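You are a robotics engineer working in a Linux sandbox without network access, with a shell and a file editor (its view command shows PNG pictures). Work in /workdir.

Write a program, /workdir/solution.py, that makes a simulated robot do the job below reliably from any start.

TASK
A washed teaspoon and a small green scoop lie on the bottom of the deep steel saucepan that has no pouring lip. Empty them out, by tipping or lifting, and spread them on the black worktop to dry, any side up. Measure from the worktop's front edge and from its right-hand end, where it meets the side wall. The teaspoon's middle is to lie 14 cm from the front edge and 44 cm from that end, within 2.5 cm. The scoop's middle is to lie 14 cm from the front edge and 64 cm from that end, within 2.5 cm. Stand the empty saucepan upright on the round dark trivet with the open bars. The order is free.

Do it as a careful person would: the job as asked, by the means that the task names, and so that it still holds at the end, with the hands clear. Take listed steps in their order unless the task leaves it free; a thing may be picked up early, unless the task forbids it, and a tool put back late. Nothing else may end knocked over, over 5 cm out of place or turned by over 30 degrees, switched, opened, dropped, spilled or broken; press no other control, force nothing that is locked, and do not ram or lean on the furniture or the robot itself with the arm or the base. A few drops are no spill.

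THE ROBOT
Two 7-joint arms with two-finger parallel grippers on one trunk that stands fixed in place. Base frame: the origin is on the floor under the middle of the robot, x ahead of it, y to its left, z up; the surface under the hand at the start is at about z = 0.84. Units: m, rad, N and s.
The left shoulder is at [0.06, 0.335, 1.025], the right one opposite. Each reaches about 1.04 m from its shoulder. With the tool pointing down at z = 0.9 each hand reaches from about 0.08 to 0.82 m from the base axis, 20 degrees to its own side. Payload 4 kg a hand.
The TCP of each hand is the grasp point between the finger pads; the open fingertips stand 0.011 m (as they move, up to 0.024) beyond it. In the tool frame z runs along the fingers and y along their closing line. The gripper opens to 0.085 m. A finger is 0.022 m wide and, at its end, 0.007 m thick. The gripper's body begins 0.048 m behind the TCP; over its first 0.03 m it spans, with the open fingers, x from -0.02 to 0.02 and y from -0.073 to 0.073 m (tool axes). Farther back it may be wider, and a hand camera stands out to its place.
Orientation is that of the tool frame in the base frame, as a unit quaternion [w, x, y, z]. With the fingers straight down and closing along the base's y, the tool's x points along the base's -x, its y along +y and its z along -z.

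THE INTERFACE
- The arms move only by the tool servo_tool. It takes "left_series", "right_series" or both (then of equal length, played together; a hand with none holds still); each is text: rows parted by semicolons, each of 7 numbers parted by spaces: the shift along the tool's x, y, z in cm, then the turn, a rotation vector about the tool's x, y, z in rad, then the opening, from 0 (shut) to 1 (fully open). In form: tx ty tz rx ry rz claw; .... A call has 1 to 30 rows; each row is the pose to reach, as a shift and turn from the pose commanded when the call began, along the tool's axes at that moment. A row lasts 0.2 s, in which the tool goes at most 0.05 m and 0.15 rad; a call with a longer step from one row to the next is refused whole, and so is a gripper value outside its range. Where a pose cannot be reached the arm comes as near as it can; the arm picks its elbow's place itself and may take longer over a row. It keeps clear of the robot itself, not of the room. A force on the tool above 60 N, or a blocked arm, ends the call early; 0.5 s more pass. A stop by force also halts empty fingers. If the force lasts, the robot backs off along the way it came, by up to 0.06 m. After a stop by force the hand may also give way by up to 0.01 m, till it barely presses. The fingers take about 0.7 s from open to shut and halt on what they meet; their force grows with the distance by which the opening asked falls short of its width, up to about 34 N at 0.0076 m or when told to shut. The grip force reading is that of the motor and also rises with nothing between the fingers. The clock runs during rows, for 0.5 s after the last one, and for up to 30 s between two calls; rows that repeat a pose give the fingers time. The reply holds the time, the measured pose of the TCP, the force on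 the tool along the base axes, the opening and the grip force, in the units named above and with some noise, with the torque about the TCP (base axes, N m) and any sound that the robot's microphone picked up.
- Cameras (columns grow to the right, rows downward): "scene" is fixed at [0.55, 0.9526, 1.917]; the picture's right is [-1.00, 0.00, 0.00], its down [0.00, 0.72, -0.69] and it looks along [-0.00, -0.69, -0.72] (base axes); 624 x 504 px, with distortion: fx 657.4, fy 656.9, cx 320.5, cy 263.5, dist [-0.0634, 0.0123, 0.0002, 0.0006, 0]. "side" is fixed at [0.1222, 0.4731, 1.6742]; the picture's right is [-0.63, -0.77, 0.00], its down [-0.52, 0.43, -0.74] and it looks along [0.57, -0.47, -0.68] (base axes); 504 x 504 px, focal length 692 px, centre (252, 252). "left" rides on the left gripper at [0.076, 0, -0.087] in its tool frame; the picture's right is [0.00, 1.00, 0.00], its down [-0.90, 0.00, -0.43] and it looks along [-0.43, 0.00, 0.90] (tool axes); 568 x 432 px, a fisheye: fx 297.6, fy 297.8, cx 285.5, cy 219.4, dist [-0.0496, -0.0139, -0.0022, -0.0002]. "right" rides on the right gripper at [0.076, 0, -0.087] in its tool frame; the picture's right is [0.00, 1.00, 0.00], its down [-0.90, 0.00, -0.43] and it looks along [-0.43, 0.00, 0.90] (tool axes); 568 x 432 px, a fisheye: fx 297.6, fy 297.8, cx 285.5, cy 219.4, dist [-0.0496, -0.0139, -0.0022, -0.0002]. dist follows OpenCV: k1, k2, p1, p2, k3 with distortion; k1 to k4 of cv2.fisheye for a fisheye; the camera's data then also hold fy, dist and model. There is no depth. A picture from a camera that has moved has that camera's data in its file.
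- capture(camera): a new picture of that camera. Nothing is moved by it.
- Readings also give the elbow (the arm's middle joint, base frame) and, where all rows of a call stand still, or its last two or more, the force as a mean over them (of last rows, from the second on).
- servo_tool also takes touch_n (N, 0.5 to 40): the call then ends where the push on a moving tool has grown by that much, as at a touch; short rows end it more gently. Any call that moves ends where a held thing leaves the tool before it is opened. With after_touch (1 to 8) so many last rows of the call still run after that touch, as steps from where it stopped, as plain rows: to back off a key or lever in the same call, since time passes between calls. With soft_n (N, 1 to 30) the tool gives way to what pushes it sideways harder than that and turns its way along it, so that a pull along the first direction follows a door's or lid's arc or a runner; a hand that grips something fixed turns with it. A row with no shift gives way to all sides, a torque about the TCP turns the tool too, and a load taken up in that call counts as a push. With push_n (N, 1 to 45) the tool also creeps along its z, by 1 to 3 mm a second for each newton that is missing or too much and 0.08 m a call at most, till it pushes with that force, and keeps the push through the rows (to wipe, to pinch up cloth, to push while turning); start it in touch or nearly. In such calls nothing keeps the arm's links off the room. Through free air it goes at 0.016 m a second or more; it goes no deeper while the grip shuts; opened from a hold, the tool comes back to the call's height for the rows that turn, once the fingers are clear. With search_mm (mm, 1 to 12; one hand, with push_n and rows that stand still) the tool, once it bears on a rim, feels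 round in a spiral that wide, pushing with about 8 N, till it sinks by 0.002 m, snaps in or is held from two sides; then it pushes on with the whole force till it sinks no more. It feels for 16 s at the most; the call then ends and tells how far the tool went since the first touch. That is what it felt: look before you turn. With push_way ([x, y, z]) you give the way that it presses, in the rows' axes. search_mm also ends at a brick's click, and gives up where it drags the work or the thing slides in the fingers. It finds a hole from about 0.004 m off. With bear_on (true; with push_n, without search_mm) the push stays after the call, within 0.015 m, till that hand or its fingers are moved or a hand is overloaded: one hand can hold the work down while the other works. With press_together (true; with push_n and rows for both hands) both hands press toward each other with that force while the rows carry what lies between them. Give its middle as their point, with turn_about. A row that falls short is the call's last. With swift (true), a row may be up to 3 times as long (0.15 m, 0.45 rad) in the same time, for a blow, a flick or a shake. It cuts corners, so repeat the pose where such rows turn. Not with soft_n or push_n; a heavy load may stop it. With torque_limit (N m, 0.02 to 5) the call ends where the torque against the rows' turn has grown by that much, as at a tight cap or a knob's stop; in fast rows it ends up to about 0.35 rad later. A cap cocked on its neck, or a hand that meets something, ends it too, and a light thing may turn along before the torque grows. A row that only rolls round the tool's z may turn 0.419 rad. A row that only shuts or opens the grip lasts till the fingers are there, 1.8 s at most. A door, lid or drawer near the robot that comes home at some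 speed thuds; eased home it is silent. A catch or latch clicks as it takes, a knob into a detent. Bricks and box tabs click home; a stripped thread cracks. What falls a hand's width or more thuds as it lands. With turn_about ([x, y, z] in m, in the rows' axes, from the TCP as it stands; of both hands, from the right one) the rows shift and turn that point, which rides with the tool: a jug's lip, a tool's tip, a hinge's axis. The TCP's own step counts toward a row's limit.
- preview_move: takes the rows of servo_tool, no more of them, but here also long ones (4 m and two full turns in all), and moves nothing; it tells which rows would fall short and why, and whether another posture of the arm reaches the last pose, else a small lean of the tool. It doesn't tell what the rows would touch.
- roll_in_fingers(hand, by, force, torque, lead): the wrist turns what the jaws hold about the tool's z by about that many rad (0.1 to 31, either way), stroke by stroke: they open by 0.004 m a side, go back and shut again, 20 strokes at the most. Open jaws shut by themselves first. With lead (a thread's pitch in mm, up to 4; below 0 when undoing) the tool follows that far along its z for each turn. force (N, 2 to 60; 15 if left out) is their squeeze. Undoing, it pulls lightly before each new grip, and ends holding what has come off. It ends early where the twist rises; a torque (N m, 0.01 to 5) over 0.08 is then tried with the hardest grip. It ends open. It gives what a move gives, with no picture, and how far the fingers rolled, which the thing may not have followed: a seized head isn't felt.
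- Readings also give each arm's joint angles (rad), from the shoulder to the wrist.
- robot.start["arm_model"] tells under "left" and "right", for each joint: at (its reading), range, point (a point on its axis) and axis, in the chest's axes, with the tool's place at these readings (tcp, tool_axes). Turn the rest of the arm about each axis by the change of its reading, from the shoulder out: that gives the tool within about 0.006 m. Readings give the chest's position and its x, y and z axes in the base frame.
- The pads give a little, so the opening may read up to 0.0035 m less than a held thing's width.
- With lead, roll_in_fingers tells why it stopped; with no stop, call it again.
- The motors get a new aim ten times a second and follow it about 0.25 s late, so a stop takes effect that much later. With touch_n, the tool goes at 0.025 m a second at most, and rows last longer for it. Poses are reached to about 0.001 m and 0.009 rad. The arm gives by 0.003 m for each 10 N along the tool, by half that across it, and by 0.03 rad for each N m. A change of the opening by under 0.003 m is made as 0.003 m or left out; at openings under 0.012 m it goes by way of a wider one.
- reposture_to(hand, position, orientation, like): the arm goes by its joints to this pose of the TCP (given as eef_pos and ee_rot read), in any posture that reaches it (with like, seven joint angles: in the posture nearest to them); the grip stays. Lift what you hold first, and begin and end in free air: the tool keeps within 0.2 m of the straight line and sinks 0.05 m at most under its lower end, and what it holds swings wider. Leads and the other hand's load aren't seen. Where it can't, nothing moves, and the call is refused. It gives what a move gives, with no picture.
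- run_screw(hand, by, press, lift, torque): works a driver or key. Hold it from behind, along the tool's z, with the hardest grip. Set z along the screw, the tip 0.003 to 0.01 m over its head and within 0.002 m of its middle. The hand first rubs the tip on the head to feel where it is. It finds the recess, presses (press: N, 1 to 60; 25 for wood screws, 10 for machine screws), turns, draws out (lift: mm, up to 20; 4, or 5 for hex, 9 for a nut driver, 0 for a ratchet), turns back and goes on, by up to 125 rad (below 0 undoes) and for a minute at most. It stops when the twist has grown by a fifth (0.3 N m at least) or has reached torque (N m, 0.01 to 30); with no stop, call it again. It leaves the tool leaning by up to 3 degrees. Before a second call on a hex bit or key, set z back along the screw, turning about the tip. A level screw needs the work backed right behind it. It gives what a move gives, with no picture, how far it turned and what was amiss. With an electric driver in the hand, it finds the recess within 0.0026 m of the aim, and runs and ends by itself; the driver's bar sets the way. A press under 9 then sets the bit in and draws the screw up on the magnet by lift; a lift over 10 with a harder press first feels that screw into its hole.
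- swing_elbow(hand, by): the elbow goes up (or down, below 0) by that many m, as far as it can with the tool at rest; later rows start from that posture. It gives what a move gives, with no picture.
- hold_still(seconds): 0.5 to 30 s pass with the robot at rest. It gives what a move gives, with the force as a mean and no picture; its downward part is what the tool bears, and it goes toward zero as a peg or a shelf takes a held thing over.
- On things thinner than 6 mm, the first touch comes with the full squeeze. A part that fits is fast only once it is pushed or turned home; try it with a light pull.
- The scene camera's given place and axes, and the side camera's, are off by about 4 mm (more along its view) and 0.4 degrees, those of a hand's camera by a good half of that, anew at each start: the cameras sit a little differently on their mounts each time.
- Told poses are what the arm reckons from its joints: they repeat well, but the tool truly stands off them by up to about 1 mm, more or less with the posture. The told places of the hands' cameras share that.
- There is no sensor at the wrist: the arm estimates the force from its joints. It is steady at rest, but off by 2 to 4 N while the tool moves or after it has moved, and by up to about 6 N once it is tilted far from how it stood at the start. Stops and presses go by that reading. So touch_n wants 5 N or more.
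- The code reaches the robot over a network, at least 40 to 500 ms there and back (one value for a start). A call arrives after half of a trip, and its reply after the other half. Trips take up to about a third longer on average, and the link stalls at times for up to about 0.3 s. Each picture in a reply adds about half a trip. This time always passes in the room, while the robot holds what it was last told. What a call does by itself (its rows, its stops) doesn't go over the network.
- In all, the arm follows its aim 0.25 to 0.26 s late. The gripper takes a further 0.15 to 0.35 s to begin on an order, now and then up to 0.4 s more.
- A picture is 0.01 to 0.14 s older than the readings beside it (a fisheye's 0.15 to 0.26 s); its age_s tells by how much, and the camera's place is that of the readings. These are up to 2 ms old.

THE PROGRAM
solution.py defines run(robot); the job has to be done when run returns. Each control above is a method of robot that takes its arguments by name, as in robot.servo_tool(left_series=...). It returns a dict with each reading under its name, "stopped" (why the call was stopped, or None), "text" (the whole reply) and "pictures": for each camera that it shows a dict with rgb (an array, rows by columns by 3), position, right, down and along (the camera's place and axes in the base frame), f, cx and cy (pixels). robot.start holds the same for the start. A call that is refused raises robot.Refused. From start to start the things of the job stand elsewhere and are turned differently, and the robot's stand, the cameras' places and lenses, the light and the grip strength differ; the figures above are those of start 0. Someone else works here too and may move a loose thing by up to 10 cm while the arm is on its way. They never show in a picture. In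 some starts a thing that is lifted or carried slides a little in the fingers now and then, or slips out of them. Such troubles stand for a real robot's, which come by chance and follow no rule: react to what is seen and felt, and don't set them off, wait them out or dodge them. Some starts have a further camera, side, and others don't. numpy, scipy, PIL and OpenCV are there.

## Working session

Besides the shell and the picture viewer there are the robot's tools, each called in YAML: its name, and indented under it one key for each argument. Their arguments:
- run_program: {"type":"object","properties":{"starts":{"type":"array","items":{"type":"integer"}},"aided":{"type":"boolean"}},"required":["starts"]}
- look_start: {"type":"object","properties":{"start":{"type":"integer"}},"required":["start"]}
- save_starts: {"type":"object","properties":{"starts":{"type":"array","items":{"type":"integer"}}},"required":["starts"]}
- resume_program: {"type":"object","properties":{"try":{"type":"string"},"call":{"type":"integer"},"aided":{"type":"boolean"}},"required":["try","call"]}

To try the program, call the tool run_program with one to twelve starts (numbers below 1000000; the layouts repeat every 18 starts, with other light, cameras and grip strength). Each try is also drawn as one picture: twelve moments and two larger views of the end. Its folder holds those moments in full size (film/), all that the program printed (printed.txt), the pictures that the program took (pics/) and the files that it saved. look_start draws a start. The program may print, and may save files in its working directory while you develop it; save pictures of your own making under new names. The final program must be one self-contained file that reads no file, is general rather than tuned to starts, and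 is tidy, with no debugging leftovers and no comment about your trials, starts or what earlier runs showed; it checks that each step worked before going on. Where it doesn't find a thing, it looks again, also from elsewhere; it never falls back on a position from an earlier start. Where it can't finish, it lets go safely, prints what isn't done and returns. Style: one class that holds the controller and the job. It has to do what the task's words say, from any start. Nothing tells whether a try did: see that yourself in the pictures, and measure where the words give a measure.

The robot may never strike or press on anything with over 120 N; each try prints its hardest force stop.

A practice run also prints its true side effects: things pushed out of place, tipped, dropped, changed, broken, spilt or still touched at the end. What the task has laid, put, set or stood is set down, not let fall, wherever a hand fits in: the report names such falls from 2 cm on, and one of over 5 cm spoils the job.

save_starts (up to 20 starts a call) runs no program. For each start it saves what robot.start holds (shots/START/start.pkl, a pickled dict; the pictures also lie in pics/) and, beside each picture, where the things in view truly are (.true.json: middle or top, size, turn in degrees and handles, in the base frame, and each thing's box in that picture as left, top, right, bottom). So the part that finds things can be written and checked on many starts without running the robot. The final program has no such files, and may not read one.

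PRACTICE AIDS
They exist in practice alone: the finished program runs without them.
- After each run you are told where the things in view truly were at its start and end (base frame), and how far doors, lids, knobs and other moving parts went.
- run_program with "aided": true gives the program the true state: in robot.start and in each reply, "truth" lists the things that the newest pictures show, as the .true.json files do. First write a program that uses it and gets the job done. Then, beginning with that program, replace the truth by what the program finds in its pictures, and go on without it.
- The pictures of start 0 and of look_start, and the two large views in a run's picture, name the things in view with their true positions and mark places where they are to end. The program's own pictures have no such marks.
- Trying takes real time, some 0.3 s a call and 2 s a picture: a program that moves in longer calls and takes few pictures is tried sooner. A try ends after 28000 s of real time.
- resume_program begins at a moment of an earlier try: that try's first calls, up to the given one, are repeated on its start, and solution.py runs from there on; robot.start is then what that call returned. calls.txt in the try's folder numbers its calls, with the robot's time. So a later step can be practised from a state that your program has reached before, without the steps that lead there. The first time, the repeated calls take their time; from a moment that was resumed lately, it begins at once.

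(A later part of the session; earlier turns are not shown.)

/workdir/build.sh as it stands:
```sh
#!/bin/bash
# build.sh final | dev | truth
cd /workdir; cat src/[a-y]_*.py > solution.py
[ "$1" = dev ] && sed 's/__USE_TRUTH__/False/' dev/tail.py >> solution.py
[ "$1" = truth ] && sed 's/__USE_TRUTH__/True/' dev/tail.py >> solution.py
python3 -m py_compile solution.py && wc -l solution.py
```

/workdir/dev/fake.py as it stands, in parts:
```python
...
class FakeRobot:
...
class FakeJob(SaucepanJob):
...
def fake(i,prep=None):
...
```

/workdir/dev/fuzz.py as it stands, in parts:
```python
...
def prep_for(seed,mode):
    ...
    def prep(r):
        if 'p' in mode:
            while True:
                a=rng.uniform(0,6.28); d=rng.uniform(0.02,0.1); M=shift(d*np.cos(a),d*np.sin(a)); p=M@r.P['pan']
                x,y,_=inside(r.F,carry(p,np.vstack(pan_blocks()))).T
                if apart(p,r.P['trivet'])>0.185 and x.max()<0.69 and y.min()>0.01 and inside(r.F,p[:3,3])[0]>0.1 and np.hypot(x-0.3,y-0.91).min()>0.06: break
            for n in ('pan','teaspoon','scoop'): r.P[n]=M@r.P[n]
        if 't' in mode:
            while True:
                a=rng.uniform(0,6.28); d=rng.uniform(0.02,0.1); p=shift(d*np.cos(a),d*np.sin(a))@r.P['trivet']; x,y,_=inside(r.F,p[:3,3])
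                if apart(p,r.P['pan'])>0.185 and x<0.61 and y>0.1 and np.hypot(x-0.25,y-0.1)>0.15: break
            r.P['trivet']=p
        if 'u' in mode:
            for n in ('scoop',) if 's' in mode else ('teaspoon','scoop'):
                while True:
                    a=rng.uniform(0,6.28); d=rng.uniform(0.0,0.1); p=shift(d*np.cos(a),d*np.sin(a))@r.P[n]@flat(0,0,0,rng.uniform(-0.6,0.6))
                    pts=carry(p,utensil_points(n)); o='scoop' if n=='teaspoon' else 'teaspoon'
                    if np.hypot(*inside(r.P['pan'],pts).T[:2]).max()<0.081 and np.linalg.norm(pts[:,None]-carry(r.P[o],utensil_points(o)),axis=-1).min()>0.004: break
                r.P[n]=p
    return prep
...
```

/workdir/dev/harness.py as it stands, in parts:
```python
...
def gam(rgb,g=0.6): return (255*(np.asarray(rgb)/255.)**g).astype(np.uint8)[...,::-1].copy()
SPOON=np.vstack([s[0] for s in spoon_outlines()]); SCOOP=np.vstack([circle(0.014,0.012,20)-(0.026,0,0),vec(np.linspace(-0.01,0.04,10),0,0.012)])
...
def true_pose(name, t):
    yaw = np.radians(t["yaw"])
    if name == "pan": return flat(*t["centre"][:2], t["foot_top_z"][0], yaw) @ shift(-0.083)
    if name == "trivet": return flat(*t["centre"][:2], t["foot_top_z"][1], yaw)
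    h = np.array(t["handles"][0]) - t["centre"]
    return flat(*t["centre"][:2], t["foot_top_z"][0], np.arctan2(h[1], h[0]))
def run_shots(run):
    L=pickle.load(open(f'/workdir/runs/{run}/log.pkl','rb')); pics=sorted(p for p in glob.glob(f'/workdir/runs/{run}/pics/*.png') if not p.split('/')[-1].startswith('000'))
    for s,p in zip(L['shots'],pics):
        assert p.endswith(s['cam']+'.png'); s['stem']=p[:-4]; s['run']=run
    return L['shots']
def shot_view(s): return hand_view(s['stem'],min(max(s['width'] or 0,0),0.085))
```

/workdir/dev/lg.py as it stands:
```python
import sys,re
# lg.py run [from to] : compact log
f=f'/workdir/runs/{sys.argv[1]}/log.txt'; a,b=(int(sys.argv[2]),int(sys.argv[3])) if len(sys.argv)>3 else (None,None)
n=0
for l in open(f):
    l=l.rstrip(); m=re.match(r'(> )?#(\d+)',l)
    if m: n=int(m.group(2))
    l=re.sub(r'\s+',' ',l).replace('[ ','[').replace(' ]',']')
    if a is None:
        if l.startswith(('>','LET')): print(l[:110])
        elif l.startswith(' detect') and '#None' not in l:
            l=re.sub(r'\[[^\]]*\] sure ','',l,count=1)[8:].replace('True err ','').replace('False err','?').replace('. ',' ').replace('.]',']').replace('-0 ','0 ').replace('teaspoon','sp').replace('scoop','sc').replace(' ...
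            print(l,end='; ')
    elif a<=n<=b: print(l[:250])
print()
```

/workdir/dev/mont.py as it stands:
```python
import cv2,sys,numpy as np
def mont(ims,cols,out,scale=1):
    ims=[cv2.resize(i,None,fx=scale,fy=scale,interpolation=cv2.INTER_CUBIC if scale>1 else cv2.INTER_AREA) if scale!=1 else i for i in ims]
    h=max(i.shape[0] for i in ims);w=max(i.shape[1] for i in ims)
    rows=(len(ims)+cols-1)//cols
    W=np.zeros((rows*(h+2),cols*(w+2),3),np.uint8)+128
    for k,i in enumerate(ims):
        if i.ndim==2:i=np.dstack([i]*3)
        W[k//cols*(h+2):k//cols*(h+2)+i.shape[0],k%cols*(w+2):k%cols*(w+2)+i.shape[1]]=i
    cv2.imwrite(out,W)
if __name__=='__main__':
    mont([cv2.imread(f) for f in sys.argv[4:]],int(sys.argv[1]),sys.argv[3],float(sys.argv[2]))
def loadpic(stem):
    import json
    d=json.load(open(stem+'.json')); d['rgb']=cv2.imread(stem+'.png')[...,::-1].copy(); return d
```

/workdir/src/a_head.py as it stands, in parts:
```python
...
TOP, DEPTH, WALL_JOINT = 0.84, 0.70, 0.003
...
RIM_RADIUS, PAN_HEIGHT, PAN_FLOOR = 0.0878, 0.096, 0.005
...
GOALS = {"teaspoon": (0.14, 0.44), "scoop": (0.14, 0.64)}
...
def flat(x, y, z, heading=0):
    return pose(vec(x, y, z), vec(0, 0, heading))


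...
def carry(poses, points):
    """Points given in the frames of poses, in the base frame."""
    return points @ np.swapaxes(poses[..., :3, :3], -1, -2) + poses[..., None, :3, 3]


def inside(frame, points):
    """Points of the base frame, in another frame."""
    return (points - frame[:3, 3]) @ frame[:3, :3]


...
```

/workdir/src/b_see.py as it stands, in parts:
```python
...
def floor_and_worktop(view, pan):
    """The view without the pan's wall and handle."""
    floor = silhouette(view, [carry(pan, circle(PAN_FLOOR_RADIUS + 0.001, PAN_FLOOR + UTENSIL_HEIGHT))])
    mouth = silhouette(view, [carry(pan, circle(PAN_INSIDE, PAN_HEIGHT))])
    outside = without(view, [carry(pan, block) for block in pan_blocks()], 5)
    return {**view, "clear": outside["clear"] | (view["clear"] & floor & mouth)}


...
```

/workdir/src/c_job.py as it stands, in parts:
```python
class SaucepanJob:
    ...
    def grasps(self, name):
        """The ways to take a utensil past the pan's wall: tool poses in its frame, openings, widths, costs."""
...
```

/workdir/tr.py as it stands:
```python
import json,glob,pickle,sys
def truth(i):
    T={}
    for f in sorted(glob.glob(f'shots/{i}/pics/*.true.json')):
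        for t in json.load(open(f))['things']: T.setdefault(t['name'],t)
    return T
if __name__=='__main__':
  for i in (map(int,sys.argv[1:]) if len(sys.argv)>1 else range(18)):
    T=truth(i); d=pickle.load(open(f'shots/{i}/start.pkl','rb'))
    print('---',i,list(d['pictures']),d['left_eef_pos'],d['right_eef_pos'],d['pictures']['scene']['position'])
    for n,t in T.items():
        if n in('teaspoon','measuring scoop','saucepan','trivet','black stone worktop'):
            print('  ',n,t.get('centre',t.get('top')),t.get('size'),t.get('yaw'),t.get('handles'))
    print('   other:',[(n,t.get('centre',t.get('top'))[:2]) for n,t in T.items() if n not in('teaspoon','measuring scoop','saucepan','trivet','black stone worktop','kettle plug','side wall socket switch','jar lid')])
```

```bash
cd /workdir && pkill -f fuzz.py; cat > dev/e13.py <<'EOF'
__name__='x'
exec(open('/workdir/dev/fake.py').read())
r=FakeRobot(0); j=FakeJob(r); j.places={'pan':flat(0,0,TOP,np.pi/2)}
for name in GOALS:
  print(name,'rows: orientation of handle vs outward radial (deg); columns: distance to wall of nearest point (mm)')
  for ang in range(0,181,15):
    row=[]
    for slack in (0,3,6,10,15,20,30):
        ok=None
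        for d in np.arange(0.08,-0.001,-0.001):
            p=flat(d,0,TOP+PAN_FLOOR,np.radians(ang)); pts=carry(p,SCOOP if name=='scoop' else SPOON)
            if np.hypot(*pts.T[:2]).max()<0.0815-slack/1000: ok=p; break
        if ok is None: row.append('    -     '); continue
        j.places={'pan':j.places['pan'],name:ok}; g=j.grasps(name)
        row.append(f'{d*1000:3.0f}:{len(g):4d}/{g[0][3] if g else 0:.1f}')
    print(ang,*row)
EOF
python3 dev/e13.py
```

```text
teaspoon rows: orientation of handle vs outward radial (deg); columns: distance to wall of nearest point (mm)
0  15: 502/0.1  12: 552/0.1   9: 574/0.0   5: 554/0.0     -          -          -     
15  15: 492/0.1  12: 518/0.1   9: 550/0.1   5: 547/0.0     -          -          -     
30  16: 486/0.2  13: 517/0.2  10: 545/0.1   5: 543/0.1     -          -          -     
45  19: 430/0.2  15: 496/0.2  11: 531/0.2   6: 537/0.1     -          -          -     
60  23: 393/0.3  19: 452/0.2  15: 475/0.2   8: 547/0.1     -          -          -     
75  30: 268/0.4  26: 362/0.3  20: 463/0.2  13: 501/0.2     -          -          -     
90  39:  97/0.5  33: 219/0.5  26: 371/0.3  13: 522/0.2     -          -          -     
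105  26: 406/0.3  21: 485/0.2  15: 524/0.2   5: 582/0.1     -          -          -     
120  19: 514/0.2  14: 540/0.1  10: 591/0.1   2: 589/0.0     -          -          -     
135  15: 561/0.1  11: 575/0.1   7: 571/0.0   2: 588/0.0     -          -          -     
150  12: 573/0.0   9: 564/0.0   6: 583/0.0   1: 583/0.0     -          -          -     
165  11: 577/0.0   8: 588/0.0   5: 598/0.0   1: 597/0.0     -          -          -     
180  11: 594/0.0   8: 605/0.0   5: 591/0.0   1: 596/0.0     -          -          -     
scoop rows: orientation of handle vs outward radial (deg); columns: distance to wall of nearest point (mm)
0  41: 340/0.0  38: 403/0.0  35: 435/0.0  31: 433/0.0  26: 453/0.0  21: 479/0.0  11: 427/0.0
15  42: 323/0.2  39: 380/0.2  36: 411/0.1  32: 433/0.1  27: 476/0.0  21: 480/0.0  11: 446/0.0
30  44: 234/0.3  41: 274/0.3  38: 310/0.3  34: 355/0.2  28: 420/0.2  23: 465/0.2  12: 430/0.1
45  48: 106/0.5  44: 160/0.5  41: 183/0.5  37: 238/0.3  31: 315/0.3  26: 358/0.3  14: 432/0.2
60  53:  22/1.2  50:  32/1.1  47:  66/1.0  42: 123/0.8  36: 187/0.5  30: 261/0.4  18: 396/0.3
75  61:   0/0.0  57:   1/1.9  54:   2/1.9  49:  16/1.2  43:  61/0.9  37: 139/0.7  23: 323/0.4
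90  62:   0/0.0  59:   0/0.0  55:   0/0.0  51:   4/1.7  45:  39/1.1  39:  89/0.8  27: 238/0.6
105  55:   0/0.0  52:   1/2.1  49:  13/1.7  45:  39/1.3  39:  78/0.8  33: 154/0.7  21: 322/0.4
120  50:  14/1.8  47:  27/1.4  44:  45/1.0  39:  84/1.0  34: 143/0.6  28: 221/0.6  17: 336/0.3
135  46:  50/1.0  43:  66/1.0  40:  84/0.9  36: 124/0.9  30: 185/0.6  25: 257/0.4  14: 357/0.3
150  43:  80/0.9  40:  97/0.9  37: 121/0.8  33: 157/0.7  28: 211/0.5  23: 263/0.4  12: 343/0.3
165  42: 106/0.8  39: 115/0.8  36: 141/0.7  32: 181/0.7  27: 213/0.5  21: 263/0.4  11: 341/0.2
180  41: 113/0.6  38: 127/0.6  35: 140/0.6  31: 180/0.6  26: 218/0.3  21: 255/0.2  11: 331/0.1
```

```bash
cd /workdir && python3 - <<'EOF'
s=open('dev/fuzz.py').read()
s=s.replace("""                while True:
                    a=rng.uniform(0,6.28); d=rng.uniform(0.0,0.1); p=""","""                for _ in range(300):
                    a=rng.uniform(0,6.28); d=rng.uniform(0.0,0.1); p=""").replace(""".min()>0.004: break
                r.P[n]=p""",""".min()>0.004: r.P[n]=p; break""")
open('dev/fuzz.py','w').write(s)
EOF
./build.sh dev
```

```text
1379 solution.py
```

run_program:
  starts: [4,5,7,8,12,14]
  aided: true

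```text
start 4: the program ran to its end; ended at 216 s after 95 calls; force stops 0; side effects: none; picture: runs/019_start4/film.png
truly, at the start (base frame, m): teaspoon middle [0.76, 0.1, 0.852], turned -90.0 degrees; black stone worktop top [0.74, 0.35, 0.84], turned -90.0 degrees; measuring scoop middle [0.71, 0.126, 0.854], turned -90.0 degrees; saucepan middle [0.823, 0.1, 0.889], turned 0.0 degrees; trivet middle [0.677, -0.16, 0.849], turned 97.0 degrees; kettle plug middle [0.526, -0.507, 1.028], turned 180.0 degrees; dish cloth middle [0.503, -0.388, 0.843], its own corners [[0.419, -0.298, 0.843], [0.413, -0.467, 0.843], [0.582, -0.474, 0.844], [0.587, -0.305, 0.843]], 100% lying open; side wall socket switch middle [0.572, -0.517, 1.04], turned to 0.0 degrees (shut 0.0, open 10.0); jar lid middle [0.695, 0.358, 0.943], turned -90.0 degrees; milk powder jar middle [0.695, 0.358, 0.894], turned -90.0 degrees; kettle base middle [0.67, -0.415, 0.852], turned -28.0 degrees
truly, at the end (base frame, m): teaspoon middle [0.542, -0.098, 0.847], turned -91.0 degrees; black stone worktop top [0.74, 0.35, 0.84], turned -90.0 degrees; measuring scoop middle [0.54, 0.103, 0.849], turned 132.0 degrees; saucepan middle [0.593, -0.164, 0.907], turned -177.0 degrees; trivet middle [0.677, -0.16, 0.849], turned 97.0 degrees; kettle plug middle [0.526, -0.507, 1.028], turned 180.0 degrees; side wall socket switch middle [0.572, -0.517, 1.04], turned to 0.0 degrees (shut 0.0, open 10.0); dish cloth middle [0.503, -0.388, 0.843], its own corners [[0.419, -0.298, 0.843], [0.413, -0.467, 0.843], [0.582, -0.474, 0.844], [0.587, -0.305, 0.843]], 100% lying open; kettle base middle [0.67, -0.415, 0.852], turned -28.0 degrees; jar lid middle [0.695, 0.358, 0.943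], turned -90.0 degrees; kettle cord middle [0.684, -0.509, 0.864]
truly, parts that move: side wall socket switch turns from 0 (shut) to 10 (open) degrees: 0 at the start, 0 to 0 on the way, 0 at the end; top drawer slides from 0 (shut) to 567 (open) mm: 0 at the start, 0 to 0 on the way, 0 at the end; left food cupboard door turns from 0 (shut) to 108 (open) degrees: 0 at the start, 0 to 0 on the way, 0 at the end
All is in place.

start 5: the program ran to its end; ended at 237 s after 95 calls; force stops 0; side effects: none; picture: runs/019_start5/film.png
truly, at the start (base frame, m): teaspoon middle [0.76, 0.1, 0.852], turned -90.0 degrees; black stone worktop top [0.74, 0.35, 0.84], turned -90.0 degrees; measuring scoop middle [0.71, 0.126, 0.854], turned -90.0 degrees; saucepan middle [0.823, 0.1, 0.889], turned 0.0 degrees; trivet middle [0.887, -0.171, 0.849], turned 25.0 degrees
truly, at the end (base frame, m): teaspoon middle [0.54, -0.101, 0.847], turned -90.0 degrees; black stone worktop top [0.74, 0.35, 0.84], turned -90.0 degrees; measuring scoop middle [0.535, 0.099, 0.849], turned 138.0 degrees; saucepan middle [0.82, -0.221, 0.907], turned -141.0 degrees; trivet middle [0.887, -0.171, 0.849], turned 25.0 degrees; kettle plug middle [0.526, -0.507, 1.028], turned 180.0 degrees; side wall socket switch middle [0.572, -0.517, 1.04], turned to 0.0 degrees (shut 0.0, open 10.0); dish cloth middle [0.503, -0.388, 0.843], its own corners [[0.419, -0.298, 0.843], [0.413, -0.467, 0.843], [0.582, -0.474, 0.844], [0.587, -0.305, 0.843]], 100% lying open; kettle base middle [0.67, -0.415, 0.852], turned -28.0 degrees; jar lid middle [0.695, 0.358, 0.943], turned -90.0 degrees; kettle cord middle [0.684, -0.509, 0.864]
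truly, parts that move: side wall socket switch turns from 0 (shut) to 10 (open) degrees: 0 at the start, 0 to 0 on the way, 0 at the end; top drawer slides from 0 (shut) to 567 (open) mm: 0 at the start, 0 to 0 on the way, 0 at the end; second drawer slides from 0 (shut) to 567 (open) mm: 0 at the start, 0 to 0 on the way, 0 at the end; left food cupboard door turns from 0 (shut) to 108 (open) degrees: 0 at the start, 0 to 0 on the way, 0 at the end
All is in place.

start 7: the program ran to its end; ended at 237 s after 106 calls; force stops 0; side effects: none; picture: runs/019_start7/film.png
truly, at the start (base frame, m): teaspoon middle [0.76, 0.1, 0.852], turned -90.0 degrees; black stone worktop top [0.74, 0.35, 0.84], turned -90.0 degrees; measuring scoop middle [0.71, 0.126, 0.854], turned -90.0 degrees; saucepan middle [0.823, 0.1, 0.889], turned 0.0 degrees; trivet middle [0.778, -0.16, 0.849], turned -116.0 degrees; dish cloth middle [0.503, -0.387, 0.843], its own corners [[0.419, -0.298, 0.843], [0.414, -0.466, 0.843], [0.582, -0.474, 0.844], [0.587, -0.305, 0.843]], 100% lying open; kettle plug middle [0.526, -0.507, 1.028], turned -180.0 degrees; side wall socket switch middle [0.572, -0.517, 1.04], turned to 0.0 degrees (shut 0.0, open 10.0); kettle base middle [0.67, -0.415, 0.852], turned -28.0 degrees
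truly, at the end (base frame, m): teaspoon middle [0.534, -0.099, 0.847], turned -113.0 degrees; black stone worktop top [0.74, 0.35, 0.84], turned -90.0 degrees; measuring scoop middle [0.542, 0.096, 0.849], turned 108.0 degrees; saucepan middle [0.712, -0.212, 0.907], turned -141.0 degrees; trivet middle [0.778, -0.16, 0.849], turned -117.0 degrees; kettle plug middle [0.526, -0.507, 1.028], turned -180.0 degrees; side wall socket switch middle [0.572, -0.517, 1.04], turned to 0.0 degrees (shut 0.0, open 10.0); dish cloth middle [0.503, -0.387, 0.843], its own corners [[0.419, -0.298, 0.843], [0.414, -0.466, 0.843], [0.582, -0.474, 0.844], [0.587, -0.305, 0.843]], 100% lying open; kettle base middle [0.67, -0.415, 0.852], turned -28.0 degrees; jar lid middle [0.695, 0.358, 0.943], turned -90.0 degrees; kettle cord middle [0.684, -0.508, 0.864]
truly, parts that move: side wall socket switch turns from 0 (shut) to 10 (open) degrees: 0 at the start, 0 to 0 on the way, 0 at the end; top drawer slides from 0 (shut) to 567 (open) mm: 0 at the start, 0 to 0 on the way, 0 at the end; left food cupboard door turns from 0 (shut) to 108 (open) degrees: 0 at the start, 0 to 0 on the way, 0 at the end
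Trouble: the scoop is no longer where it was.
All is in place.

start 8: the program ran to its end; ended at 268 s after 118 calls; force stops 0; side effects: none; picture: runs/019_start8/film.png
truly, at the start (base frame, m): teaspoon middle [0.76, 0.15, 0.852], turned -90.0 degrees; black stone worktop top [0.74, 0.4, 0.84], turned -90.0 degrees; measuring scoop middle [0.71, 0.176, 0.854], turned -90.0 degrees; saucepan middle [0.823, 0.15, 0.889], turned 0.0 degrees; trivet middle [0.917, -0.173, 0.849], turned 123.0 degrees; dish cloth middle [0.503, -0.337, 0.843], its own corners [[0.419, -0.248, 0.843], [0.414, -0.416, 0.843], [0.582, -0.424, 0.844], [0.587, -0.255, 0.843]], 100% lying open; kettle plug middle [0.526, -0.457, 1.028], turned -180.0 degrees; side wall socket switch middle [0.572, -0.467, 1.04], turned to 0.0 degrees (shut 0.0, open 10.0); jar lid middle [0.695, 0.408, 0.943], turned -90.0 degrees; kettle base middle [0.67, -0.365, 0.852], turned -28.0 degrees; milk powder jar middle [0.695, 0.408, 0.894], turned -90.0 degrees
truly, at the end (base frame, m): teaspoon middle [0.536, -0.048, 0.847], turned -115.0 degrees; black stone worktop top [0.74, 0.4, 0.84], turned -90.0 degrees; measuring scoop middle [0.539, 0.147, 0.849], turned 138.0 degrees; saucepan middle [0.83, -0.185, 0.907], turned -172.0 degrees; trivet middle [0.917, -0.173, 0.849], turned 123.0 degrees; kettle plug middle [0.526, -0.457, 1.028], turned -180.0 degrees; side wall socket switch middle [0.572, -0.467, 1.04], turned to 0.0 degrees (shut 0.0, open 10.0); dish cloth middle [0.503, -0.337, 0.843], its own corners [[0.419, -0.248, 0.843], [0.414, -0.416, 0.843], [0.582, -0.424, 0.844], [0.587, -0.255, 0.843]], 100% lying open; jar lid middle [0.695, 0.408, 0.943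], turned -90.0 degrees; kettle base middle [0.67, -0.365, 0.852], turned -28.0 degrees
truly, parts that move: side wall socket switch turns from 0 (shut) to 10 (open) degrees: 0 at the start, 0 to 0 on the way, 0 at the end; top drawer slides from 0 (shut) to 567 (open) mm: 0 at the start, 0 to 0 on the way, 0 at the end; left food cupboard door turns from 0 (shut) to 108 (open) degrees: 0 at the start, 0 to 0 on the way, 0 at the end
Trouble: the right hand stopped short (stopped in row 8 (right hand): the held thing left the tool; the commanded pose is now the measured one).
All is in place.

start 12: the program ran to its end; ended at 228 s after 100 calls; force stops 0; side effects: none; picture: runs/019_start12/film.png
truly, at the start (base frame, m): teaspoon middle [0.76, 0.15, 0.852], turned -90.0 degrees; black stone worktop top [0.74, 0.4, 0.84], turned -90.0 degrees; measuring scoop middle [0.71, 0.176, 0.854], turned -90.0 degrees; saucepan middle [0.823, 0.15, 0.889], turned 0.0 degrees; trivet middle [0.923, -0.164, 0.849], turned 130.0 degrees; kettle plug middle [0.526, -0.457, 1.028], turned 180.0 degrees; side wall socket switch middle [0.572, -0.467, 1.04], turned to 0.0 degrees (shut 0.0, open 10.0); dish cloth middle [0.503, -0.338, 0.843], its own corners [[0.419, -0.248, 0.843], [0.413, -0.417, 0.843], [0.582, -0.424, 0.844], [0.587, -0.255, 0.843]], 100% lying open; kettle base middle [0.67, -0.365, 0.852], turned -28.0 degrees
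truly, at the end (base frame, m): teaspoon middle [0.536, -0.054, 0.847], turned -112.0 degrees; black stone worktop top [0.74, 0.4, 0.84], turned -90.0 degrees; measuring scoop middle [0.541, 0.146, 0.849], turned 135.0 degrees; saucepan middle [0.85, -0.206, 0.907], turned -151.0 degrees; trivet middle [0.923, -0.164, 0.849], turned 130.0 degrees; kettle plug middle [0.526, -0.457, 1.028], turned 180.0 degrees; side wall socket switch middle [0.572, -0.467, 1.04], turned to 0.0 degrees (shut 0.0, open 10.0); dish cloth middle [0.503, -0.338, 0.843], its own corners [[0.419, -0.248, 0.843], [0.413, -0.417, 0.843], [0.582, -0.424, 0.844], [0.587, -0.255, 0.843]], 100% lying open; jar lid middle [0.695, 0.408, 0.943], turned -90.0 degrees; kettle base middle [0.67, -0.365, 0.852], turned -28.0 degrees; kettle cord middle [0.684, -0.459, 0.864]
truly, parts that move: side wall socket switch turns from 0 (shut) to 10 (open) degrees: 0 at the start, 0 to 0 on the way, 0 at the end; top drawer slides from 0 (shut) to 567 (open) mm: 0 at the start, 0 to 0 on the way, 0 at the end; second drawer slides from 0 (shut) to 567 (open) mm: 0 at the start, 0 to 0 on the way, 0 at the end; left food cupboard door turns from 0 (shut) to 108 (open) degrees: 0 at the start, 0 to 0 on the way, 0 at the end
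All is in place.

start 14: the program ran to its end; ended at 254 s after 102 calls; force stops 0; side effects: none; picture: runs/019_start14/film.png
truly, at the start (base frame, m): teaspoon middle [0.76, 0.1, 0.852], turned -90.0 degrees; black stone worktop top [0.74, 0.35, 0.84], turned -90.0 degrees; measuring scoop middle [0.71, 0.126, 0.854], turned -90.0 degrees; saucepan middle [0.823, 0.1, 0.889], turned 0.0 degrees; trivet middle [0.95, -0.211, 0.849], turned -48.0 degrees; dish cloth middle [0.503, -0.388, 0.843], its own corners [[0.419, -0.298, 0.843], [0.413, -0.467, 0.843], [0.582, -0.474, 0.844], [0.587, -0.305, 0.843]], 100% lying open; kettle plug middle [0.526, -0.507, 1.028], turned 180.0 degrees; side wall socket switch middle [0.572, -0.517, 1.04], turned to 0.0 degrees (shut 0.0, open 10.0); kettle base middle [0.67, -0.415, 0.852], turned -28.0 degrees
truly, at the end (base frame, m): teaspoon middle [0.535, -0.1, 0.847], turned -110.0 degrees; black stone worktop top [0.74, 0.35, 0.84], turned -90.0 degrees; measuring scoop middle [0.541, 0.101, 0.849], turned 122.0 degrees; saucepan middle [0.863, -0.226, 0.907], turned -172.0 degrees; trivet middle [0.95, -0.211, 0.849], turned -48.0 degrees; kettle plug middle [0.526, -0.507, 1.028], turned 180.0 degrees; side wall socket switch middle [0.572, -0.517, 1.04], turned to 0.0 degrees (shut 0.0, open 10.0); dish cloth middle [0.503, -0.388, 0.843], its own corners [[0.419, -0.298, 0.843], [0.413, -0.467, 0.843], [0.582, -0.474, 0.844], [0.587, -0.305, 0.843]], 100% lying open; kettle base middle [0.67, -0.415, 0.852], turned -28.0 degrees; jar lid middle [0.695, 0.358, 0.943], turned -90.0 degrees; kettle cord middle [0.684, -0.509, 0.864]
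truly, parts that move: side wall socket switch turns from 0 (shut) to 10 (open) degrees: 0 at the start, 0 to 0 on the way, 0 at the end; top drawer slides from 0 (shut) to 567 (open) mm: 0 at the start, 0 to 0 on the way, 0 at the end; left food cupboard door turns from 0 (shut) to 108 (open) degrees: 0 at the start, 0 to 0 on the way, 0 at the end
All is in place.
```

```bash
cd /workdir && for s in 7 8 14; do echo "== $s"; python3 dev/lg.py 019_start$s; done; ls runs/019_start8; cat runs/019_start8/printed.txt | head
```

```text
== 7
tr #5 [-2 0 0 -178]; pan #7 [-1 1 4 0]; PAN z0.840 tilt0/0; sp #7 [-1 -3 0 -3]; sc #7 [2 0 0 0]; > #7 fetch teaspoon/l tilt13 ln-12 o25 w7 gap13
ck #11 0.97 4; sp #11 [1 -4 0 0]; sp #24 [4 -2 4 -0]; pan #26 [1 4 -1 -0]; PAN z0.840 tilt0/0; sc #26 [5 -1 0 0]; > #26 turn/l at-170 tilt12 by-133 to[0.741 0.104]
ck #29 0.98 8; ck #31 0.97 6; pan #42 [-3 -1 -1 0]; PAN z0.840 tilt0/0; sc #42 [-2 3 0 1]; > #42 fetch scoop/l tilt17 ln12 o30 w12 gap5
ck #45 0.95 1; sc #45 [-21 -6 0 -165]; LET GO the scoop is no longer where it was
pan #50 [-3 -3 -1 0]; PAN z0.840 tilt0/0; sc #50 [-3 2 0 1]; > #50 fetch scoop/l tilt17 ln12 o30 w12 gap5
ck #53 0.95 3; sc #53 [-19 -4 0 -168]; sc #66 [-3 3 0 -1]; pan #68 [-4 -1 -1 0]; PAN z0.840 tilt0/0; tr #68 ? [-8 -2 0 178]; tr #71 [-2 -1 0 178]; > #71 carry/r by-8
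ck #74 0.95 6; ck #76 0.90 6; sag 1.0 t2 f0.875; tr #79 [-1 0 0 179]; sag 1.2 t1 f0.884; tr #81 [-1 0 0 179]; sag 2.5 t2 f0.874; tr #83 [1 1 0 179]; sag 2.5 t0 f0.884; tr #85 [-1 0 0 178]; sag 4.8 t3 f0.871; tr #87 ? [1 1 0 179]; sag 4.8 t1 f0.882; tr #90 -; pan #97 [-2 -1 3 1]; ring #97 0.16 [-145 23]; ring #101 0.93 [-1 3]; PAN z0.858 tilt0/0; sp #103 [-1 1 4 3]; sc #105 [-1 1 0 -1]; 
== 8
tr #5 [2 3 0 1]; pan #7 [-2 -2 -2 -0]; PAN z0.840 tilt0/0; sp #7 [-2 0 0 -3]; sc #7 [-1 1 0 -0]; > #7 fetch teaspoon/l tilt12 ln-12 o25 w7 gap11
ck #11 0.98 2; sp #11 [2 1 0 0]; sp #24 [-1 1 4 -0]; pan #26 [0 1 3 -0]; PAN z0.840 tilt0/0; sc #26 [1 0 0 0]; > #26 turn/l at-170 tilt12 by-133 to[0.74 0.151]
ck #29 0.97 3; ck #31 0.92 2; pan #43 [-1 0 1 0]; PAN z0.840 tilt0/0; sc #43 [1 1 0 0]; > #43 fetch scoop/l tilt19 ln-18 o46 w28 gap12
ck #46 0.97 2; sc #46 [0 1 0 0]; sc #59 [1 2 0 -1]; pan #61 [-1 0 2 0]; PAN z0.840 tilt0/0; tr #61 -; tr #64 [1 4 0 -0]; > #64 carry/r by-24
ck #67 0.96 4; ck #69 0.94 5; > #71 STOP stopped in row 8 (right hand): the held thing left the tool; the commanded pose is now the measured
LET GO the right hand stopped short (stopped in row 8 (right hand): the held thing left the tool; the commande
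pan #77 [-1 0 2 -1]; PAN z0.840 tilt0/0; tr #77 -; tr #81 [1 3 0 -1]; > #81 carry/r by-40
ck #84 0.96 4; ck #86 0.94 5; sag 0.8 t2 f0.876; tr #89 ? [4 5 0 -1]; sag 1.0 t0 f0.885; tr #91 [3 4 0 -1]; sag 1.2 t0 f0.883; tr #93 [4 4 0 -0]; sag 1.0 t0 f0.884; tr #95 [1 5 0 -0]; sag 1.0 t0 f0.884; tr #97 [1 4 0 -2]; sag 0.8 t0 f0.886; tr #99 [1 2 0 -2]; sag 0.8 t1 f0.881; tr #101 -; sag 0.5 t1 f0.883; tr #103 -; pan #110 [0 3 -4 -1]; ring #110 0.15 [-81 -188]; ring #113 0.93 [-1 -0]; PAN z0.858 tilt0/0; sp #115 [2 1 4 -0]; sc #117 [0 2 0 -1]; 
== 14
tr #5 [1 -2 0 180]; pan #8 [2 1 4 -1]; PAN z0.840 tilt0/0; sp #8 [1 -3 0 0]; sc #8 [1 -2 0 0]; > #8 fetch teaspoon/l tilt13 ln-12 o25 w7 gap13
ck #11 0.96 4; sp #11 [-3 -1 0 0]; sp #24 [-1 -1 4 -0]; pan #26 [2 1 4 -0]; PAN z0.840 tilt0/0; sc #26 [0 -2 0 0]; > #26 turn/l at-170 tilt12 by-147 to[0.702 0.101]
ck #29 0.98 6; ck #31 0.96 6; pan #43 [-2 1 3 1]; PAN z0.840 tilt0/0; sc #43 [2 3 0 1]; > #43 fetch scoop/l tilt19 ln-18 o46 w28 gap13
ck #46 0.96 2; sc #46 [-1 3 0 2]; sc #59 [0 3 0 -0]; pan #61 [-3 0 4 1]; PAN z0.840 tilt0/0; tr #61 -; tr #64 [1 -2 0 180]; > #64 carry/r by-24
ck #67 0.96 4; ck #69 0.96 5; sag 1.0 t1 f0.878; tr #72 ? [-6 -4 0 180]; sag 1.0 t1 f0.882; tr #74 [-4 -3 0 179]; sag 1.0 t0 f0.884; tr #76 [-5 -3 0 -180]; sag 0.8 t0 f0.885; tr #78 [-5 -2 0 179]; sag 1.0 t1 f0.883; tr #80 [-4 -1 0 -180]; sag 0.5 t1 f0.883; tr #82 ? [-3 -1 0 179]; sag 0.5 t1 f0.881; tr #84 -; sag 0.0 t1 f0.879; tr #86 -; pan #93 [0 2 -4 -0]; ring #93 0.14 [163 -187]; ring #97 0.91 [-2 -3]; PAN z0.858 tilt0/0; sp #99 [-2 1 4 -3]; sc #101 [2 -2 0 -0]; 
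calls.txt
film
film.png
log.pkl
log.txt
pics
printed.txt
solution.py
Trouble: the right hand stopped short (stopped in row 8 (right hand): the held thing left the tool; the commanded pose is now the measured one).
All is in place.
```

```bash
cd /workdir && (OMP_NUM_THREADS=1 timeout 500 python3 dev/fuzz.py us 0 45 > /tmp/f1.txt 2>&1 &) ; OMP_NUM_THREADS=1 timeout 500 python3 dev/fuzz.py u 45 90 > /tmp/f2.txt 2>&1; sleep 20; cat /tmp/f1.txt /tmp/f2.txt | grep -v " ok "; cat /tmp/f1.txt /tmp/f2.txt | awk '{print $3,$4}' | sort | uniq -c
```

```text
7 us FAIL Not in place: the scoop, the pan. tTTTTTTTTTTTTTTTTTTTTTTTTTTTTT ['T802', 'cpu61']
55 u FAIL Not in place: the scoop, the pan. tTTTTTTTTTTTTTTTTTTTTTTTTTTTTT ['T774', 'cpu71']
89 u FAIL Not in place: the scoop, the pan. tTTTTTTTTTTTTTTTTTTTTTTTTTTTTT ['T805', 'cpu62']
      3 FAIL Not
     36 ok tTsc
     50 ok tsTc
```

```bash
cd /workdir && cat > dev/e14.py <<'EOF'
exec(open('/workdir/dev/harness.py').read())
ims=[]
for s in run_shots('019_start7'):
    if s['n'] in (26,42,45):
        v=shot_view(s); im=gam(v['rgb']); w=floor_and_worktop(v,s['places']['pan']); im[w['clear']==0]=(im[w['clear']==0]*0.7).astype(np.uint8); ims.append(im)
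        print(s['n'],s['truth']['measuring scoop'], inside(true_pose('pan',s['truth']['saucepan']),np.array(s['truth']['measuring scoop']['centre'])))
mont(ims,3,'/tmp/m.png')
EOF
python3 dev/e14.py; python3 dev/lg.py 019_start7 42 66 | cut -c1-170
```

```text
26 {'name': 'measuring scoop', 'centre': [0.71, 0.126, 0.854], 'size': [0.08, 0.028, 0.018], 'yaw': -90.0, 'tilt': 0, 'foot_top_z': [0.845, 0.863], 'handles': [[0.71, 0.148, 0.861]]} [-0.03   0.026  0.014]
42 {'name': 'measuring scoop', 'centre': [0.709, 0.105, 0.854], 'size': [0.08, 0.028, 0.018], 'yaw': 131.0, 'tilt': 0, 'foot_top_z': [0.845, 0.863], 'handles': [[0.723, 0.088, 0.861]]} [ 0.0229 -0.0177  0.014 ]
45 {'name': 'measuring scoop', 'centre': [0.709, 0.105, 0.854], 'size': [0.08, 0.028, 0.018], 'yaw': 131.0, 'tilt': 0, 'foot_top_z': [0.845, 0.863], 'handles': [[0.723, 0.088, 0.861]]} [ 0.0229 -0.0177  0.014 ]
#42 snap left look/find eye[0.741 0.104 1.141] pan[0.681 0.049 0.889]y-133.0t0 trivet[0.778 -0.16 0.849]y-116.0t0 teaspoon[0.534 -0.099 0.847]y-113.0t18 scoop[0.709 0.105
 detect pan #42 [0.739 0.113 0.839] sure True err [-3. -1. -1. 0.]
 detect PAN z0.840 tilt0/0
 detect scoop #42 [0.71 0.108 0.845] sure True err [-2. 3. 0. 1.]
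> #42 fetch scoop/l tilt17 ln12 o30 w12 gap5
#43 t117.0 repos l p[0.714 0.112 0.986] F[0.3 -0.1 -1.3] M[0.14 0.22 0.06] w0.0853 g0.0 q[0.19 0.97 0. 0.54 -0.29 1.56 0.54]
#44 t118.5 servo l p[0.714 0.112 0.987] F[0.4 -0.3 -1.4] M[0.15 0.23 0.05] w0.0296 g0.1 q[0.19 0.97 0. 0.54 -0.29 1.56 0.54]
#45 snap left fetch/fetch eye[0.767 0.089 1.087] pan[0.681 0.049 0.889]y-133.0t0 trivet[0.778 -0.16 0.849]y-116.0t0 teaspoon[0.534 -0.099 0.847]y-113.0t18 scoop[0.709 0.1
 detect check #45 0.95 1
 detect scoop #45 [0.691 0.117 0.845] sure True err [-21. -6. 0. -165.]
LET GO the scoop is no longer where it was
#46 t120.0 hold_ r p[0.365 -0.389 1.15] F[0.3 1. -1.1] M[-0.42 -0.02 0.2] w0.0853 g0.2 q[-0.14 -0.01 0.05 1.54 -0. 1.61 0.02]
#47 t121.1 hold_ r p[0.365 -0.389 1.15] F[0.3 1. -1.1] M[-0.42 -0.02 0.19] w0.0853 g0.0 q[-0.14 -0.01 0.05 1.54 -0. 1.61 0.02]
#48 t123.6 repos l p[0.691 0.126 1.036] F[0.3 0.2 -1.] M[0.15 0.07 0.12] w0.0296 g0.1 q[0.33 0.68 0.03 0.94 -0. 1.24 -0.05]
#49 t125.0 servo l p[0.691 0.126 1.036] F[0.3 0.1 -1.] M[0.16 0.06 0.11] w0.0847 g0.0 q[0.33 0.68 0.03 0.94 -0. 1.24 -0.05]
#50 snap left look/find eye[0.738 0.113 1.141] pan[0.681 0.049 0.889]y-133.0t0 trivet[0.778 -0.16 0.849]y-116.0t0 teaspoon[0.534 -0.099 0.847]y-113.0t18 scoop[0.709 0.105
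 detect pan #50 [0.737 0.113 0.839] sure True err [-3. -3. -1. 0.]
 detect PAN z0.840 tilt0/0
 detect scoop #50 [0.708 0.109 0.845] sure True err [-3. 2. 0. 1.]
> #50 fetch scoop/l tilt17 ln12 o30 w12 gap5
#51 t128.7 repos l p[0.711 0.113 0.987] F[0. 0.9 -2.5] M[-0.05 0.01 0.12] w0.0847 g0.0 q[0.2 0.95 0. 0.57 -0.28 1.54 0.53]
#52 t130.1 servo l p[0.711 0.113 0.987] F[-0.1 0.9 -2.3] M[-0.05 0. 0.12] w0.0296 g0.1 q[0.2 0.95 0. 0.57 -0.28 1.54 0.53]
#53 snap left fetch/fetch eye[0.765 0.089 1.087] pan[0.681 0.049 0.889]y-133.0t0 trivet[0.778 -0.16 0.849]y-116.0t0 teaspoon[0.534 -0.099 0.847]y-113.0t18 scoop[0.709 0.1
 detect check #53 0.95 3
 detect scoop #53 [0.694 0.117 0.845] sure True err [-19. -4. 0. -168.]
#54 t135.4 servo l 8 p[0.711 0.111 0.882] F[-0.3 -0.2 -0.8] M[0.1 0.02 0.17] w0.0296 g0.0 q[0.18 1. -0.02 0.83 -0.29 1.25 0.62]
#55 t137.6 servo l 6 p[0.711 0.112 0.872] F[-1.8 0.9 1.7] M[0.06 -0.05 0.28] w0.0296 g0.0 q[0.19 1. -0.02 0.84 -0.28 1.23 0.62]
#56 t138.4 servo l p[0.711 0.111 0.875] F[-0.4 0.6 -1.6] M[-0.09 0.04 0.17] w0.0296 g0.2 q[0.19 1. -0.02 0.83 -0.28 1.24 0.61]
#57 t139.2 servo l p[0.711 0.112 0.872] F[-0.9 -0.1 1.] M[0.09 0.05 0.12] w0.0296 g0.1 q[0.19 1. -0.02 0.84 -0.28 1.24 0.62]
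#58 t140.6 servo l p[0.711 0.112 0.871] F[-1. 0.6 -1.1] M[0. -0.01 0.2] w0.0109 g21.0 q[0.19 1.01 -0.02 0.82 -0.28 1.25 0.61]
#59 t142.7 servo l p[0.71 0.112 0.987] F[-1.4 1.3 -2.] M[-0.01 -0.11 0.16] w0.0109 g21.0 q[0.19 0.95 -0.02 0.58 -0.27 1.53 0.52]
#60 t145.7 servo l p[0.545 0.1 0.884] F[-0.5 0.9 -1.9] M[-0.22 0.11 0.16] w0.0109 g20.8 q[0.19 0.72 -0.15 1.4 -0.22 1.08 1.05]
#61 t148.3 servo l 6 p[0.546 0.1 0.866] F[-0.3 1. -0.4] M[-0.1 0.03 0.12] w0.0109 g21.0 q[0.19 0.75 -0.15 1.41 -0.22 1.04 1.07]
#62 t149.5 servo l p[0.546 0.099 0.866] F[-1.5 0.7 1.] M[-0.17 0.07 0.21] w0.0309 g0.0 q[0.19 0.75 -0.15 1.41 -0.22 1.04 1.07]
#63 t151.5 servo l p[0.545 0.1 0.981] F[-0.6 0. -1.4] M[0.07 0.03 0.06] w0.0303 g0.1 q[0.19 0.62 -0.15 1.24 -0.2 1.32 0.98]
#64 t153.6 repos l p[0.507 0.133 0.996] F[-0.1 0.6 -1.6] M[-0.05 0. 0.14] w0.0303 g0.0 q[0.32 0.31 -0.02 1.7 -0.14 0.9 0.52]
#65 t155.4 servo l p[0.506 0.133 0.996] F[0.3 -0.3 -1.2] M[0.09 -0.01 0.29] w0.0853 g0.1 q[0.32 0.3 -0.02 1.7 -0.14 0.9 0.52]
#66 snap left look/find eye[0.541 0.099 1.101] pan[0.681 0.049 0.889]y-133.0t0 trivet[0.778 -0.16 0.849]y-116.0t0 teaspoon[0.534 -0.099 0.847]y-113.0t18 scoop[0.542 0.096
 detect scoop #66 [0.544 0.1 0.84] sure True err [-3. 3. 0. -1.]
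```

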